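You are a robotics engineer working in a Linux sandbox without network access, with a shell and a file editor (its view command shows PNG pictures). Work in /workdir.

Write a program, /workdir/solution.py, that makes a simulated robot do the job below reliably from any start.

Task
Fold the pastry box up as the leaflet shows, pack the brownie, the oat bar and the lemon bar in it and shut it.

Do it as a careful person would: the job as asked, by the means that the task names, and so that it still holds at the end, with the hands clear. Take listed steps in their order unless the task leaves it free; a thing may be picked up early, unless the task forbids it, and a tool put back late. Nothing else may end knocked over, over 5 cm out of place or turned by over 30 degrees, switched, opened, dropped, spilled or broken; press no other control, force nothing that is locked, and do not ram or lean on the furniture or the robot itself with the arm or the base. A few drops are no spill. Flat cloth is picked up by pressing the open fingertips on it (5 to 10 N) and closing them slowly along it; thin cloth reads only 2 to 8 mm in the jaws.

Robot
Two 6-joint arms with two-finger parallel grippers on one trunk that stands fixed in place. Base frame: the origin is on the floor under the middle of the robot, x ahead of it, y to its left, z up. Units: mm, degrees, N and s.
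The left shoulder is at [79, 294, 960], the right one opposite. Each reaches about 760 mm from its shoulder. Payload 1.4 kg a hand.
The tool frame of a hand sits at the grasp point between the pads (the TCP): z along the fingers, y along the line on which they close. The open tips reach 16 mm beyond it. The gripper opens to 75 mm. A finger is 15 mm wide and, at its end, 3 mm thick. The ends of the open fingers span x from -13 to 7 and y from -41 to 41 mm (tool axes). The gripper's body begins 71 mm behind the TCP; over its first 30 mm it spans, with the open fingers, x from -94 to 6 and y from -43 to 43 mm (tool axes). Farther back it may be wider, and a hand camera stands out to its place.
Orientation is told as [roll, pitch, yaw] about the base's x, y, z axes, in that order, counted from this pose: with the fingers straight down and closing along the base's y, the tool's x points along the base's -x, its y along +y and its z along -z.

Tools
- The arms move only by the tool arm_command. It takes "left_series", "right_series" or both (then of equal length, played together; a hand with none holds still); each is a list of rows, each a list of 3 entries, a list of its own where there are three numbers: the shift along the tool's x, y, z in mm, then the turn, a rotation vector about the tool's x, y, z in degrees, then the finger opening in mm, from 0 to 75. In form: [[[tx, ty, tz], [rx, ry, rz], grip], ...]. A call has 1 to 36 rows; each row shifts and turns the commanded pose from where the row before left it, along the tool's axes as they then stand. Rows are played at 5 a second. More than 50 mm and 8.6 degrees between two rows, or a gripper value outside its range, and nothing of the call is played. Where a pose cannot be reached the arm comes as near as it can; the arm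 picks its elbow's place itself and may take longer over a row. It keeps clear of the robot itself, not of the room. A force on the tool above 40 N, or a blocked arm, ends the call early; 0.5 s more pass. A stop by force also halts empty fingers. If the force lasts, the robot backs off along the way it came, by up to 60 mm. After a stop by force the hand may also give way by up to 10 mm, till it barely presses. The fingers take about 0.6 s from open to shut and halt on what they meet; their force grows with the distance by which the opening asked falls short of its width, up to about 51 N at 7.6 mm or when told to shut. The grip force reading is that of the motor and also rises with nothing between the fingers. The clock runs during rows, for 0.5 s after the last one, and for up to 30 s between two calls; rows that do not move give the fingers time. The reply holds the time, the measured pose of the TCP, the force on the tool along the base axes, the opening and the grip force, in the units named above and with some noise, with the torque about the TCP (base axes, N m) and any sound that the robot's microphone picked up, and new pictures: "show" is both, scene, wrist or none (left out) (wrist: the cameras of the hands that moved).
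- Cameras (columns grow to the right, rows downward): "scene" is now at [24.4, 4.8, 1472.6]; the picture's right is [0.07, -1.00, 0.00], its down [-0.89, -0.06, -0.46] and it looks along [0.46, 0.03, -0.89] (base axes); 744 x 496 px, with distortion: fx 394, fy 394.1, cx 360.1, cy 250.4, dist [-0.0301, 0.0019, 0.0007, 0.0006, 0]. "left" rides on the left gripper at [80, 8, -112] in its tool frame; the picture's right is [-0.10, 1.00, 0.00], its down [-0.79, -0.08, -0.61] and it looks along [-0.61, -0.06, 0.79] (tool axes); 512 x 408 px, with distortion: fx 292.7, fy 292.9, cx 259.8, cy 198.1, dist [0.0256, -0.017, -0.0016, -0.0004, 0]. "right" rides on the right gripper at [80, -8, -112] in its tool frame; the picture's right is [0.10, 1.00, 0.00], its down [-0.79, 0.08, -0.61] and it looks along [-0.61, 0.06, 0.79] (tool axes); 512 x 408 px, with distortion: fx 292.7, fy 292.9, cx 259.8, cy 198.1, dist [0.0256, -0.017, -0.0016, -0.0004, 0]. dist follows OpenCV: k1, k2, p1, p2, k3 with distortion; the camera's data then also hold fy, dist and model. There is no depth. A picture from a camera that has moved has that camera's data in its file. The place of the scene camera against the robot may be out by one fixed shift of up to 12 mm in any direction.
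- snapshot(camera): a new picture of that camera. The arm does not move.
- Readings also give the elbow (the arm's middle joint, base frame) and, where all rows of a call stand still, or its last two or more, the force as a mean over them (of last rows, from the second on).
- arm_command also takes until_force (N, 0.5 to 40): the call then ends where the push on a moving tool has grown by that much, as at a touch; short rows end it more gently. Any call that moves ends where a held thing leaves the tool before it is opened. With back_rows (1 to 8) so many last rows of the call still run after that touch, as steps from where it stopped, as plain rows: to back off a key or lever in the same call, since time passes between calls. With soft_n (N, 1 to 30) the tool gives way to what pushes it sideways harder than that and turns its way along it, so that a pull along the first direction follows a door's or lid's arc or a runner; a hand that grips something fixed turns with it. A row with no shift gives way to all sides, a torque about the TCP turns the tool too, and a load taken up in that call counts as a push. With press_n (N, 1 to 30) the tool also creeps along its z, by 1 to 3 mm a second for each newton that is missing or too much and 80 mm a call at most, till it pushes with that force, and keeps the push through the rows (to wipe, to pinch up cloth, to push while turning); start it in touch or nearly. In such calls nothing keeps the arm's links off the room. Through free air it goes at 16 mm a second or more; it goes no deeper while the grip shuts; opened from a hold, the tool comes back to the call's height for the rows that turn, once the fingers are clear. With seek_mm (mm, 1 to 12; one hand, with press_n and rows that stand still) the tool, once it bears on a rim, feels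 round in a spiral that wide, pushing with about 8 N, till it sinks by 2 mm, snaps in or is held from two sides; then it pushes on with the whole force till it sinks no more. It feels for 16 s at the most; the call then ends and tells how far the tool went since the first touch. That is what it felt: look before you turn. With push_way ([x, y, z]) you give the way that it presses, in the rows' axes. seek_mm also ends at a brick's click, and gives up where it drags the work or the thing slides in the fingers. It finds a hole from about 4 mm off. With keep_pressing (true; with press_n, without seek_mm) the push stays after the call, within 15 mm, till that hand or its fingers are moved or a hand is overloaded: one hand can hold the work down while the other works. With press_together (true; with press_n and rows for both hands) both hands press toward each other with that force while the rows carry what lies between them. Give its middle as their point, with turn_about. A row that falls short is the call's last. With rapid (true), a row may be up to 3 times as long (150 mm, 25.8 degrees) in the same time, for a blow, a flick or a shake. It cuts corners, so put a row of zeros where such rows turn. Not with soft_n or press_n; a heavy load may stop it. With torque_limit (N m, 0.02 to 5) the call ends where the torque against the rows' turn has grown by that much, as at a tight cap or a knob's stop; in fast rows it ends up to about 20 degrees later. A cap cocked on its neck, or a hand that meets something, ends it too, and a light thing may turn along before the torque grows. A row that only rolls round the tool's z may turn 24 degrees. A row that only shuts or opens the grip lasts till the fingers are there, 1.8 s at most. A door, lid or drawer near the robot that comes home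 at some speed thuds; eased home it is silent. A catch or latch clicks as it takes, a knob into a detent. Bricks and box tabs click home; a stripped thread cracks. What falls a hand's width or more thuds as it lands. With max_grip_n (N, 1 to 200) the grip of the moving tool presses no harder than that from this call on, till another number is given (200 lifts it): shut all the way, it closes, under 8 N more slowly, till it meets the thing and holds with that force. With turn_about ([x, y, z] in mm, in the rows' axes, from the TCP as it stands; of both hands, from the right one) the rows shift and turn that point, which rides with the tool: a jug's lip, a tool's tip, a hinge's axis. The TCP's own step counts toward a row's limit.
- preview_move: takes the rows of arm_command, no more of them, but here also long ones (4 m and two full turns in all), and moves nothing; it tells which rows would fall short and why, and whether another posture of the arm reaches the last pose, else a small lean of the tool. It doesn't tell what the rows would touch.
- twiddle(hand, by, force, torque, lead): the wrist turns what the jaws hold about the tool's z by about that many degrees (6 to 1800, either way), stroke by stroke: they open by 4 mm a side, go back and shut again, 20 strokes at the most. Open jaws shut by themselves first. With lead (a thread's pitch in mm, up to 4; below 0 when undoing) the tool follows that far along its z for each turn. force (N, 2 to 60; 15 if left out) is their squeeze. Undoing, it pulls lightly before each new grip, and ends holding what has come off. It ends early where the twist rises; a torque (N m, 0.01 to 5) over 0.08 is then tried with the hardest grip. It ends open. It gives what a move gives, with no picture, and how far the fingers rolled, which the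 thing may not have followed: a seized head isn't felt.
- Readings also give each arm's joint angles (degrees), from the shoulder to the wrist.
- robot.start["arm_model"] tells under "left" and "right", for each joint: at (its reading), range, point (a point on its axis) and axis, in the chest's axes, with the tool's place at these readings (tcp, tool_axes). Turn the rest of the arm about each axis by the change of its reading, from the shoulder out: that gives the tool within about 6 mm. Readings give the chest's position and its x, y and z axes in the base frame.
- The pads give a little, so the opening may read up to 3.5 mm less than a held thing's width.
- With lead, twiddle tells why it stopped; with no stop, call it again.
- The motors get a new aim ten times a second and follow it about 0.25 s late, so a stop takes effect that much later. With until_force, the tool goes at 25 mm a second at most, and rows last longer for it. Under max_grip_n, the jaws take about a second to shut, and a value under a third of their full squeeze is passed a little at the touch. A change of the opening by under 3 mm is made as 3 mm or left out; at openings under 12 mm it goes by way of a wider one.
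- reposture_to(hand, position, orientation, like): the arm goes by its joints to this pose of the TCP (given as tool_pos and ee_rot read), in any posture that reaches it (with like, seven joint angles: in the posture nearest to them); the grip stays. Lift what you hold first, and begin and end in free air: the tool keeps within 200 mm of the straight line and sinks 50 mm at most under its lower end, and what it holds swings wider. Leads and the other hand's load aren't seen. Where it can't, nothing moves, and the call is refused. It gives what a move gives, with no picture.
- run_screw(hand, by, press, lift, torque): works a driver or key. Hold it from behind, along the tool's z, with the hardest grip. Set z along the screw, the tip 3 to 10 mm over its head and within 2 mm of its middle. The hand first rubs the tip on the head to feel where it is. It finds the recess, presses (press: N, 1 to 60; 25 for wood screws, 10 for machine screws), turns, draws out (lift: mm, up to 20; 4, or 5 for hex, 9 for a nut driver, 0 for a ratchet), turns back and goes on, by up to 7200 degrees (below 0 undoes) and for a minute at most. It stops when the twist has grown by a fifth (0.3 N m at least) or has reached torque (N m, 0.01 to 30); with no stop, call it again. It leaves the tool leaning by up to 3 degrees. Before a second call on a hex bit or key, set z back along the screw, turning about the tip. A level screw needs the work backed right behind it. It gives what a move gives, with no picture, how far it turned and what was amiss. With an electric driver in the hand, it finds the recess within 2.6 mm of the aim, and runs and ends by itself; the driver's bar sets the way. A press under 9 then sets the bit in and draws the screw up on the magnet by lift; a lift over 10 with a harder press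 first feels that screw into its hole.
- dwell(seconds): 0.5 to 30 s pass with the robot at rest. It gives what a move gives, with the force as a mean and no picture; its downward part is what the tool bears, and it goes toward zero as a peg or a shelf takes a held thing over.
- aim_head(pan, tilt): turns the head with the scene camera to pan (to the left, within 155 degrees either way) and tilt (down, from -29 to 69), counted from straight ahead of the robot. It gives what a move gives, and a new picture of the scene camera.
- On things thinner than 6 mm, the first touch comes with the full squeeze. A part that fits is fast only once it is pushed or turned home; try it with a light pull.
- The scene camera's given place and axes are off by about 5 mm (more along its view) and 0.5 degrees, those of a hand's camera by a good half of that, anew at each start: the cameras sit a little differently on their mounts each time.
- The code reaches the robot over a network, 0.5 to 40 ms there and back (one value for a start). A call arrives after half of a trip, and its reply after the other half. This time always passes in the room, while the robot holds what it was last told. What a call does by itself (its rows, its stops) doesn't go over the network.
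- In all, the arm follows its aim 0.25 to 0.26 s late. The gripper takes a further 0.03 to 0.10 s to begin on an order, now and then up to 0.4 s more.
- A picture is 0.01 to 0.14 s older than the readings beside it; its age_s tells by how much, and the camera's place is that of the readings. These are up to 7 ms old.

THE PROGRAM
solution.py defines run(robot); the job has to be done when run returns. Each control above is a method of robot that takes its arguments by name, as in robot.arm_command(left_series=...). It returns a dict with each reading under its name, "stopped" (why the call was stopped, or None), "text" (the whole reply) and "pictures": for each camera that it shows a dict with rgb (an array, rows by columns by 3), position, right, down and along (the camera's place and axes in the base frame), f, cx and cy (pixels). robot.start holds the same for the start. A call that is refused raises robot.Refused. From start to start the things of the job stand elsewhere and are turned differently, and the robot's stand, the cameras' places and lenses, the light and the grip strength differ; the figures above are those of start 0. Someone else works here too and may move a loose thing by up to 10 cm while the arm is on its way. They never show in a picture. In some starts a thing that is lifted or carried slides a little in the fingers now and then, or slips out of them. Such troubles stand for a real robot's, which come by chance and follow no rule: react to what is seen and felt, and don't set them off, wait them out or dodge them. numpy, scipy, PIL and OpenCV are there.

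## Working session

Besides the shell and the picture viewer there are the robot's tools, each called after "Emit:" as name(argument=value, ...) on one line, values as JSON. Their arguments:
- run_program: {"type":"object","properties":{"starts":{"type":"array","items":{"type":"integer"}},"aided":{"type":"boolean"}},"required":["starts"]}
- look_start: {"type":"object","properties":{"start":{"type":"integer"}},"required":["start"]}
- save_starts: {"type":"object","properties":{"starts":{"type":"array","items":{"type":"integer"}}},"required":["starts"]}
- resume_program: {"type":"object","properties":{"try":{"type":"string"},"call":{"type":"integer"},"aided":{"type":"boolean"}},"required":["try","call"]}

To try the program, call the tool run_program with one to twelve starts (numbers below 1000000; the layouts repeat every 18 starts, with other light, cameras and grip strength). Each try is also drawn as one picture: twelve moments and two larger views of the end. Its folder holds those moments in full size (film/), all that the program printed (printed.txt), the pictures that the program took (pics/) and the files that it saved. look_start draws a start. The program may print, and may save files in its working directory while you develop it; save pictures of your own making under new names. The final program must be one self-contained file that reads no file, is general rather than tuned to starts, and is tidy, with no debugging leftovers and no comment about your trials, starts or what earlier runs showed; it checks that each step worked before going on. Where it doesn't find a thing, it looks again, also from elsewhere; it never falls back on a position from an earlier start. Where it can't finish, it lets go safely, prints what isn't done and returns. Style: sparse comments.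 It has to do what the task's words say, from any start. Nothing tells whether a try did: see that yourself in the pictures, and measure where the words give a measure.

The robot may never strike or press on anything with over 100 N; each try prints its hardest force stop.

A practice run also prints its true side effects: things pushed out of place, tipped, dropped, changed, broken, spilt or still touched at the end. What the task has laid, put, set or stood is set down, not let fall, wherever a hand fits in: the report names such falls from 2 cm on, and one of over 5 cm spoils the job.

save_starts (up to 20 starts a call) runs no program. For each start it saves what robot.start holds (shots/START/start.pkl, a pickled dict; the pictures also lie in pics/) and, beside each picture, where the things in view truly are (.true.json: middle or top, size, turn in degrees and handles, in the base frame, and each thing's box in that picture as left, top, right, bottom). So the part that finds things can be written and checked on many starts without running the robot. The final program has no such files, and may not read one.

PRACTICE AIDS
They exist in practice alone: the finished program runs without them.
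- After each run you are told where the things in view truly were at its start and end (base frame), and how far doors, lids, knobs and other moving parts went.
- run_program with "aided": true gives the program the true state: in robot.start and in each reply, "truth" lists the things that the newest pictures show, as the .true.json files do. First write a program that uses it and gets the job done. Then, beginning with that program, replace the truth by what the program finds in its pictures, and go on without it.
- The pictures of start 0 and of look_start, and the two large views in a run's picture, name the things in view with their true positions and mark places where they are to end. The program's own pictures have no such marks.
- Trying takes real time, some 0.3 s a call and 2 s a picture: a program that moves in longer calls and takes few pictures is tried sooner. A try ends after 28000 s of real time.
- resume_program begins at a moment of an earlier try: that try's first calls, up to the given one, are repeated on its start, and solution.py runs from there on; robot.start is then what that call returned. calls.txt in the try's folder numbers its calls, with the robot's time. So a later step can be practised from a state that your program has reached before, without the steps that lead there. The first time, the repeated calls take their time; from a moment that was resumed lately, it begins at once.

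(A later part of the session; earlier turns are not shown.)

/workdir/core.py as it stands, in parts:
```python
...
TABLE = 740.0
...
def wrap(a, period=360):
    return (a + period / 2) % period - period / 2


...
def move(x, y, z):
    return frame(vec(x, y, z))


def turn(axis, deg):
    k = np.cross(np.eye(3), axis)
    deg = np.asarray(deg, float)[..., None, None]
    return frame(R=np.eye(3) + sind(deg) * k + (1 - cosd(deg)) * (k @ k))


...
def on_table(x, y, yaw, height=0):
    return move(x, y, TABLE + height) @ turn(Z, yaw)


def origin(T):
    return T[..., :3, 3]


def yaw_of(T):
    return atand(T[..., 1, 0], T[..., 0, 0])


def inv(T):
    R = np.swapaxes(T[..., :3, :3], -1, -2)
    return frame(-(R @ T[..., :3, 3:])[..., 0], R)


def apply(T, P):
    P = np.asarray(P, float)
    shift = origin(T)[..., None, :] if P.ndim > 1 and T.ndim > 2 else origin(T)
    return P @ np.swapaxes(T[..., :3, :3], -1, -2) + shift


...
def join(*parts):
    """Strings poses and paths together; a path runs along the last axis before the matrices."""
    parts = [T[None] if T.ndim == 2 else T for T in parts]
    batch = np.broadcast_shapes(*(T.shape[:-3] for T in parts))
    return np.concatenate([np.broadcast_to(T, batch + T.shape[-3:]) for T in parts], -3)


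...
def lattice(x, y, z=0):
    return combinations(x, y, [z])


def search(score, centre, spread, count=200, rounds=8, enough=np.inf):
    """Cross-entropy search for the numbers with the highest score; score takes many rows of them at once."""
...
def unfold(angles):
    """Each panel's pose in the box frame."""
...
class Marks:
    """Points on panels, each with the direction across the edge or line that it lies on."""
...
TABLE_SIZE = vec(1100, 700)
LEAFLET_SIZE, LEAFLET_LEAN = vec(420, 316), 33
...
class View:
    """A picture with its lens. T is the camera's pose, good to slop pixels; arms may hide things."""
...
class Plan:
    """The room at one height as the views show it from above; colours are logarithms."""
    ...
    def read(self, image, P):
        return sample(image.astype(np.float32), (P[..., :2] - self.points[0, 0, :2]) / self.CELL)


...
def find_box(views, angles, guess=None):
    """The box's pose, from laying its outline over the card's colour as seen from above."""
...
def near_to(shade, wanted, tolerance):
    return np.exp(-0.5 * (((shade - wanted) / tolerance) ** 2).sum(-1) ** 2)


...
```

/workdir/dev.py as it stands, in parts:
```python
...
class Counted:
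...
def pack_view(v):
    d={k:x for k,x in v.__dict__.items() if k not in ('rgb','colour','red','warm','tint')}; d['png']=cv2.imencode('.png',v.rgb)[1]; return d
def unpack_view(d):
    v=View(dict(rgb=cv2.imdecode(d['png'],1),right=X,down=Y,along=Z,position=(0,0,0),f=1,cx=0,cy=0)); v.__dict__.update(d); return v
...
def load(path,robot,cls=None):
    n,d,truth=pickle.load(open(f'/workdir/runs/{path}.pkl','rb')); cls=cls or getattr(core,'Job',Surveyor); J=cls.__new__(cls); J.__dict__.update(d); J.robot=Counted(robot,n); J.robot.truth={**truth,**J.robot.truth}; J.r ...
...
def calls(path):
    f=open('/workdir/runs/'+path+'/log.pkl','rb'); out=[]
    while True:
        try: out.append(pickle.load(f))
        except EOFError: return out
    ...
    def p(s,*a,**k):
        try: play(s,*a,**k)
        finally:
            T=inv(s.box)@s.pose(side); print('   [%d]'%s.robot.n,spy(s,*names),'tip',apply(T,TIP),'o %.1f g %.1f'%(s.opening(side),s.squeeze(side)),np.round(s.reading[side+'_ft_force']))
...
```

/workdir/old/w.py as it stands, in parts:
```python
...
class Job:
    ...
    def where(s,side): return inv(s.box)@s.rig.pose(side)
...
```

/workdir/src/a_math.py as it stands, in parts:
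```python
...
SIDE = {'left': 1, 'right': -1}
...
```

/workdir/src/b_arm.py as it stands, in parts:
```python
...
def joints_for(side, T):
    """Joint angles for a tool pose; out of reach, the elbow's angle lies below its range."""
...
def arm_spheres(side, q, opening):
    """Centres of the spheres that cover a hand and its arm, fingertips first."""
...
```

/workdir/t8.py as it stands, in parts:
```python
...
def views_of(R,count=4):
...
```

View /workdir/v/tab.png

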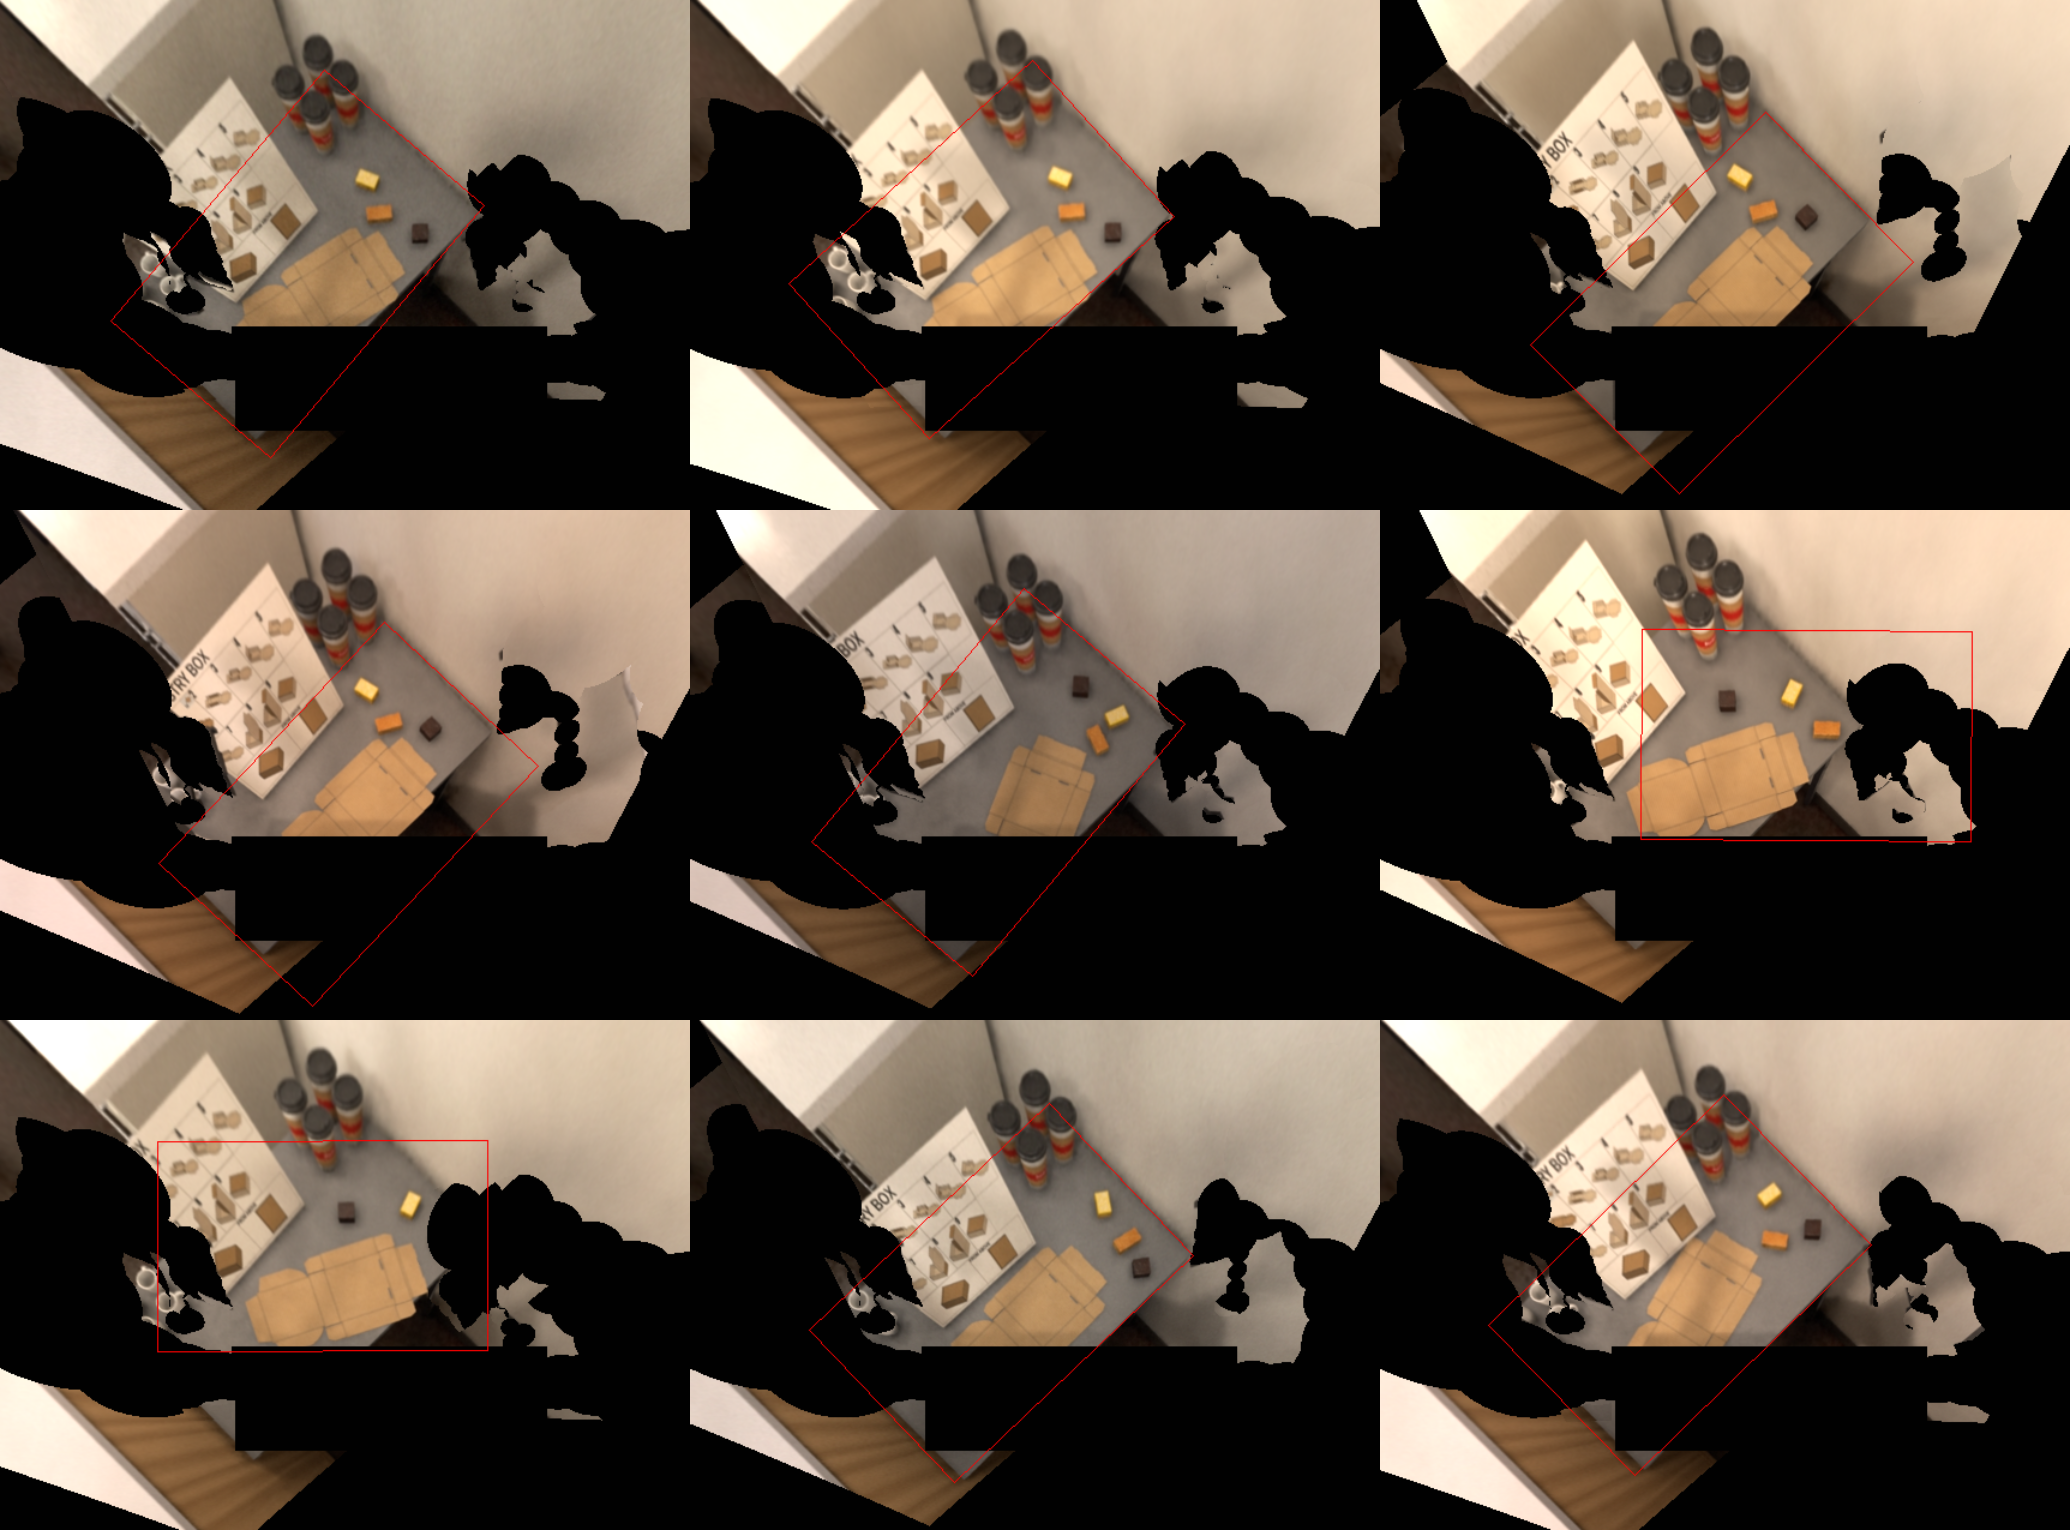

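```bash
cd /workdir && cat > t6.py <<'E'
from t8 import *
from multiprocessing import Pool
def one(R):
  try:
    V=views_of(R,3); p=f'runs/{R}/pics/000_scene.png'; pic=json.load(open(p[:-3]+'json')); pic['rgb']=cv2.imread(p)[...,::-1]; v=View(pic)
    c=calls(R)[0][4]; v.arms=[arm_spheres(s,joints_for(s,c[s]),75) for s in SIDE]
    box=find_box(V+[v],{})
    pickle.dump(([pack_view(x) for x in V+[v]],box),open('tabs/'+R+'.pkl','wb'))
  except Exception as e: print(R,e)
Rs=[]
for r in sorted(glob.glob('runs/*/log.pkl')):
    try:
        if pickle.load(open(r,'rb'))[0]==1 and int(r[5:8])>=77: Rs.append(r.split('/')[1])
    except Exception: pass
Rs=list({r.split('start')[1]:r for r in Rs if r!='106_start15'}.values())
os.makedirs('tabs',exist_ok=True)
with Pool(4) as p: p.map(one,Rs)
E
nproc; time python3 t6.py; ls tabs | wc -l; sed -n '/^def search/,/^$/p' src/a_math.py
```

```text
2
39
def search(score, centre, spread, count=200, rounds=8, enough=np.inf):
    """Cross-entropy search for the numbers with the highest score; score takes many rows of them at once."""
    rng = np.random.default_rng(0)
    pool = centre + np.asarray(spread) * rng.normal(size=(2 * count, len(spread)))
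    pool[0] = centre
    scores = score(pool)
    for _ in range(rounds):
        best = np.argsort(-scores)[:count // 8]
        pool, scores = pool[best], scores[best]
        if scores[0] >= enough:
            break
        a, b, c = (pool[rng.integers(len(pool), size=count)] for _ in range(3))
        new = a + 0.55 * (b - c) + 0.25 * pool.std(0) * rng.normal(size=a.shape)
        pool, scores = np.vstack([pool, new]), np.r_[scores, score(new)]
    return pool[scores.argmax()], scores.max()

real	1m3.166s
user	1m53.772s
sys	0m4.702s
```

```bash
cd /workdir && cat > t5.py <<'E'
from dev import *
import glob,sys
from multiprocessing import Pool
def find_table2(views, box, G=None):
    """The table's frame and the shade of its top."""
    def bare_top(plan):
        shade = cv2.GaussianBlur(plan.shade, (0, 0), 1)
        return plan.seen & (np.hypot(*np.gradient(shade[..., 0])) < 0.022) & (near_to(shade, grey, (0.32, 0.05, 0.035)) > 0.4)

    plan = Plan(views)
    P = apply(inv(box), plan.points)
    beside = np.maximum(abs(P[..., 0]) - 147, abs(P[..., 1] - 85) - 297)
    close = plan.seen & (beside > -20) & (beside < 60)
    ring = plan.shade[close]
    grey = ring[near_to(ring[::5, None], ring[::5], (0.15, 0.03, 0.02)).sum(1).argmax() * 5]
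    even = np.any([bare_top(Plan([view])) for view in views], 0)
    _, parts = cv2.connectedComponents(cv2.erode(even.astype(np.uint8), None), connectivity=4)
    top = cv2.dilate((np.isin(parts, parts[close]) & (parts > 0)).astype(np.float32), None, iterations=3)
    known = cv2.erode((plan.seen & (beside > 0)).astype(np.float32), None, iterations=5)
    top, other = cv2.blur(top * known, (3, 3)), cv2.blur(known * (1 - top), (3, 3))
    w, d = TABLE_SIZE
    corners = np.array([(-w / 2, 0), (w / 2, 0), (w / 2, d), (-w / 2, d)])
    rim = Marks([('base', a, b) for a, b in zip(corners, np.roll(corners, -1, 0))], 25).local[..., :3]
    area = lattice(np.arange(-w / 2 + 25, w / 2, 50), np.arange(25, d, 50))
    white = whiteness(plan, grey)
    face = apply(move(0, 420, 0) @ turn(X, 90 - LEAFLET_LEAN), lattice(np.arange(-200, 201, 50), np.arange(20, 221, 50)))
    eye = origin(views[0].T)

    def score(x, band=9):
        T = on_table(*x.T)
        inner, outer = (apply(T, rim[:, 0] + s * band * rim[:, 1]) for s in (-1, 1))
        edges = plan.read(top, inner) * (plan.read(other, outer) - plan.read(top, outer))
        P = apply(T, area)
        cover = plan.read(top, P) - plan.read(other, P) * (area[:, 1] < 360)
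        F = apply(T, face)
        leaflet = plan.read(white, eye + (F - eye) * (TABLE - eye[2]) / (F[..., 2:] - eye[2]))
        return edges.sum(1) + A * cover.sum(1) + B * leaflet.sum(1) - C * (wrap(x[:, 2], 45) / 3) ** 2 / (1 + (wrap(x[:, 2], 45) / 6) ** 2)

    found = []
    for yaw in yaw_of(box) - 90 + np.arange(-48, 49, 3):
        x = apply(on_table(*origin(box)[:2], yaw), lattice(np.arange(-300, 300, 20), np.arange(-380, -40, 20)))
        x[:, 2] = yaw
        scores = score(x, 18)
        found.append((scores.max(), *x[scores.argmax()]))
    if G is not None: G.update(locals())
    return on_table(*search(score, max(found)[1:], (12, 12, 2), 150)[0]), grey
def whiteness(plan, grey):
    d = plan.shade - grey
    return np.where(plan.seen, np.clip((d[..., 0] - 0.25) / 0.2, 0, 1) * (d[..., 1] < 0.2) - 0.5, 0)
A,B,C=map(float,os.environ.get('ABC','0.5 0 0').split())
def one(p):
    V,box=pickle.load(open(p,'rb')); V=[unpack_view(v) for v in V]
    table,grey=find_table2(V[1:],box); b=inv(table)@box
    return int(p[:-4].split('start')[1])%18,p[5:-4].split('start')[1],yaw_of(table),*origin(b)[:2]
if __name__=='__main__':
    with Pool(2) as p: r=sorted(p.map(one,glob.glob('tabs/*.pkl')))
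    for l in range(18): print(l,' | '.join('%s %.1f %.0f %.0f'%x[1:] for x in r if x[0]==l))
E
time ABC="0.5 0.3 0" python3 t5.py
```

```text
0 0 -46.9 58 175 | 18 -48.7 55 165 | 36 -48.0 52 170
1 199 -100.2 17 138 | 37 -97.9 9 190
2 2 -44.4 107 155 | 38 -45.2 127 148
3 201 -45.2 89 161 | 21 -47.0 93 165 | 3 -46.5 92 170
4 22 -40.7 29 176 | 4 -45.0 37 172 | 40 -41.5 24 178
5 203 -46.5 1 223 | 23 -45.8 4 229 | 5 -46.3 4 225
6 204 -44.6 -1 295 | 42 -45.2 6 292
7 25 -90.0 32 196 | 43 -89.4 31 194
8 206 -44.7 24 229
9 207 -48.2 108 92 | 27 -46.5 105 92 | 9 -42.3 82 90
10 208 -46.0 57 186
11 209 -43.6 18 136 | 29 -42.9 9 144 | 47 -43.5 21 144 | 65 -46.4 27 132
12 210 -46.8 15 270 | 30 -48.4 -6 246
13 31 -45.5 50 168 | 49 -46.5 62 166
14 212 -47.1 35 206
15 15 -90.0 36 129 | 33 -89.9 25 126
16 16 -45.2 129 159 | 214 -94.6 -226 143
17 215 -47.6 77 209
real	0m57.463s
user	1m43.508s
sys	0m7.743s
```

```bash
cd /workdir && cat > t4.py <<'E'
from t5 import *
ims=[]
for n in sys.argv[1:]:
    p=glob.glob(f'tabs/*_start{n}.pkl')[0]
    V,box=pickle.load(open(p,'rb')); V=[unpack_view(v) for v in V]; G={}
    table,grey=find_table2(V[1:],box,G); plan=G['plan']
    col=np.ones(plan.shade.shape); col[...,0]=plan.shade[...,0]; col[...,2]=plan.shade[...,0]-plan.shade[...,1]; col[...,1]=plan.shade[...,0]-plan.shade[...,2]
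    for im in (np.clip(np.exp(col)*1.3,0,255).astype(np.uint8)[...,::-1].copy(),(np.dstack([G['other'],G['top'],0*G['top']])*255).astype(np.uint8).copy()):
        c=apply(table,np.array([(-550,0,0),(550,0,0),(550,700,0),(-550,700,0)]))
        cv2.polylines(im,[((c[:,:2]-plan.points[0,0,:2])/4).astype(np.int32)],True,(0,0,255))
        ims.append(cv2.resize(im.transpose(1,0,2)[::-1,::-1][30:380,100:480],None,fx=1.25,fy=1.25))
cv2.imwrite('v/tab.png',np.vstack([np.hstack(ims[i:i+4]) for i in range(0,len(ims),4)]))
E
ABC="0.5 0.3 0" python3 t4.py 199 37 214 22 30 18
```

```text
(no output)
```

View /workdir/v/tab.png

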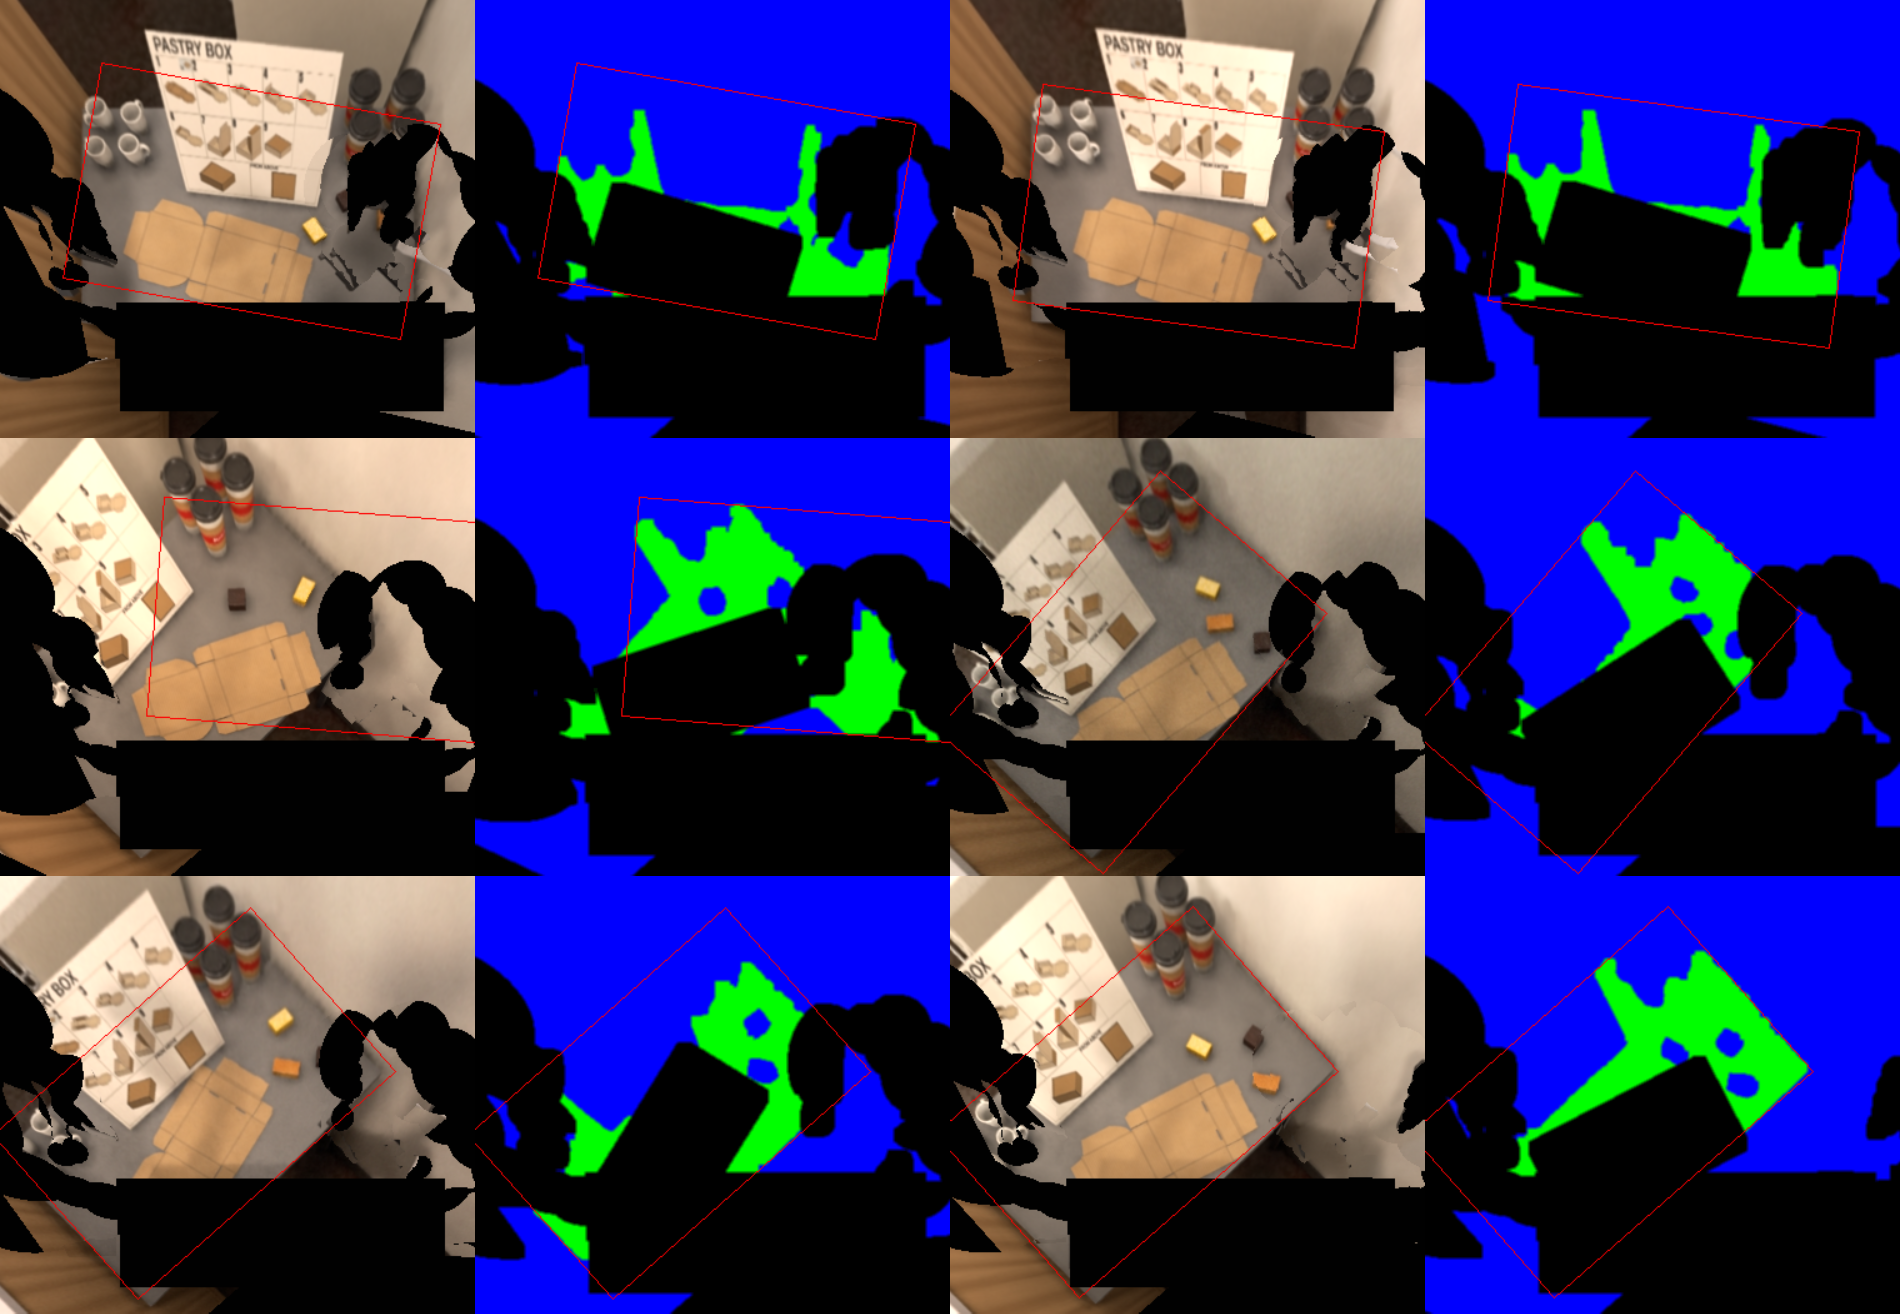

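```bash
cd /workdir && cat > t3.py <<'E'
from dev import *
import glob
rows=[]
for p in sorted(glob.glob('tabs/*.pkl')):
    R=p[5:-4]; ck=sorted(glob.glob(f'runs/{R}/ck*.pkl'))
    if not ck: continue
    try: n,d,t=pickle.load(open(ck[0],'rb'))
    except Exception as e: continue
    L=inv(d['table'])@d['leaflet']; b=inv(d['table'])@d['box']
    rows.append((int(R.split('start')[1])%18,R.split('start')[1],yaw_of(d['table']),*origin(b)[:2],*origin(L)[:2],yaw_of(L)))
rows.sort()
for l in range(18): print(l,' | '.join('%s y%.1f box %.0f %.0f leaf %.0f %.0f %.0f'%x[1:] for x in rows if x[0]==l))
E
python3 t3.py
```

```text
0 0 y-44.1 box 54 196 leaf -2 504 -2 | 18 y-47.5 box 55 174 leaf -18 480 1 | 36 y-46.0 box 56 181 leaf -10 488 -0
1 199 y-99.2 box -0 295 leaf -10 515 3 | 37 y-93.9 box -6 216 leaf 2 433 -3
2 38 y-44.0 box 97 150 leaf -24 418 10
3 201 y-46.4 box 92 166 leaf -52 428 1 | 21 y-45.9 box 88 167 leaf -59 432 1 | 3 y-45.2 box 85 168 leaf -51 435 -0
4 22 y-49.5 box 53 141 leaf -45 358 7 | 4 y-44.8 box 24 168 leaf -49 391 1 | 40 y-45.6 box 27 162 leaf -56 386 3
5 203 y-45.2 box 1 231 leaf -3 431 -3 | 23 y-45.7 box 5 229 leaf 0 429 -3 | 5 y-43.9 box -13 240 leaf -13 442 -5
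6 204 y-44.2 box 40 298 leaf -6 466 2 | 42 y-44.8 box 13 295 leaf -37 464 2
7 25 y-90.0 box 53 199 leaf 6 463 -9 | 43 y-89.6 box 30 196 leaf -15 463 -9
8 206 y-45.4 box 62 225 leaf 17 449 4
9 207 y-45.9 box 104 114 leaf 44 399 6 | 27 y-42.6 box 88 138 leaf 43 424 2 | 9 y-42.0 box 86 139 leaf 60 441 7
10 208 y-45.5 box 58 189 leaf -25 462 7
11 209 y-45.8 box 24 141 leaf -18 402 6 | 29 y-43.7 box 23 153 leaf -13 420 5 | 47 y-43.8 box 21 151 leaf -15 415 4 | 65 y-46.7 box 28 135 leaf -17 397 7
12 210 y-47.0 box 21 264 leaf 33 441 -1 | 30 y-45.0 box 23 268 leaf 40 446 -2
13 31 y-43.6 box 44 177 leaf 7 486 -5 | 49 y-45.5 box 57 170 leaf 14 476 -4
14 212 y-44.8 box 36 212 leaf -3 406 9
15 15 y-90.2 box 24 128 leaf 11 429 11 | 33 y-90.0 box 24 127 leaf 13 432 10
16 16 y-45.6 box 125 157 leaf -28 476 4 | 214 y-46.0 box 131 157 leaf -14 469 5
17 215 y-45.8 box 65 214 leaf -6 398 -1
```

```bash
cd /workdir && python3 - <<'E'
s=open('t5.py').read()
i=s.index('    P = apply(inv(box), plan.points)'); j=s.index('    w, d = TABLE_SIZE')
s=s[:i]+'''    blank = np.zeros(plan.seen.shape, np.uint8)
    for name, T in unfold({}).items():
        cv2.fillPoly(blank, [((apply(box @ T, PANELS[name].outline) - plan.points[0, 0])[:, :2] / plan.CELL).round().astype(np.int32)], 1)
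    beside = cv2.distanceTransform(1 - blank, cv2.DIST_L2, 3) * plan.CELL
    close = plan.seen & (beside > 8) & (beside < 60)
    ring = plan.shade[close]
    grey = ring[near_to(ring[::5, None], ring[::5], (0.15, 0.03, 0.02)).sum(1).argmax() * 5]
    even = np.any([bare_top(Plan([view])) for view in views], 0)
    _, parts = cv2.connectedComponents(cv2.erode(even.astype(np.uint8), None), connectivity=4)
    top = cv2.dilate((np.isin(parts, parts[close]) & (parts > 0)).astype(np.float32), None, iterations=3)
    known = cv2.erode(plan.seen.astype(np.float32), None, iterations=4) * (beside > 10)
    top, other = cv2.blur(top * known, (3, 3)), cv2.blur(known * (1 - top), (3, 3))
    dark = cv2.blur(known * (plan.shade[..., 0] < grey[0] - 0.7) * (plan.shade[..., 1] > grey[1] + 0.08), (3, 3))
    under = np.maximum(top, blank)
'''+s[j:]
s=s.replace("cover = plan.read(top, P) - plan.read(other, P) * (area[:, 1] < 360)","cover = plan.read(under, P) - plan.read(other + D * dark, P) * (area[:, 1] < 360)")
s=s.replace("A,B,C=map","A,B,C,D=map").replace("move(0, 420, 0)","move(0, 445, 0)")
s=s.replace("C * (wrap(x[:, 2], 45) / 3) ** 2 / (1 + (wrap(x[:, 2], 45) / 6) ** 2)","C * np.minimum((wrap(x[:, 2], 45) / 4) ** 2, 1)")
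s=s.replace("for yaw in yaw_of(box) - 90 + np.arange(-48, 49, 3):","for yaw in 3 * round(yaw_of(box) / 3) - 90 + np.arange(-33, 34, 3):")
open('t5.py','w').write(s)
E
time ABC="0.3 0.5 15 3" python3 t5.py
```

```text
0 0 -45.6 54 182 | 18 -46.8 53 178 | 36 -45.2 48 185
1 199 -90.4 10 192 | 37 -89.7 14 198
2 2 -44.5 107 153 | 38 -45.1 126 146
3 201 -44.9 86 166 | 21 -44.6 89 174 | 3 -45.8 89 175
4 22 -45.0 42 161 | 4 -44.9 35 171 | 40 -44.4 35 165
5 203 -45.6 1 228 | 23 -44.5 0 236 | 5 -45.6 4 227
6 204 -44.8 -2 293 | 42 -45.1 5 293
7 25 -89.7 31 192 | 43 -89.6 30 196
8 206 -44.4 45 232
9 207 -44.8 90 109 | 27 -44.8 98 106 | 9 -43.9 90 107
10 208 -46.1 57 185
11 209 -44.5 26 134 | 29 -45.2 18 140 | 47 -43.5 23 147 | 65 -46.0 25 137
12 210 -45.4 13 277 | 30 -45.1 33 256
13 31 -45.3 49 169 | 49 -43.9 50 173
14 212 -45.0 28 210
15 15 -89.9 36 128 | 33 -90.1 25 128
16 16 -45.5 131 157 | 214 -44.8 118 158
17 215 -44.2 63 217
real	0m53.192s
user	1m36.072s
sys	0m7.626s
```

```bash
cd /workdir && ABC="0.3 0.5 15 3" python3 t4.py 199 214 22 30 207 206
```

```text
(no output)
```

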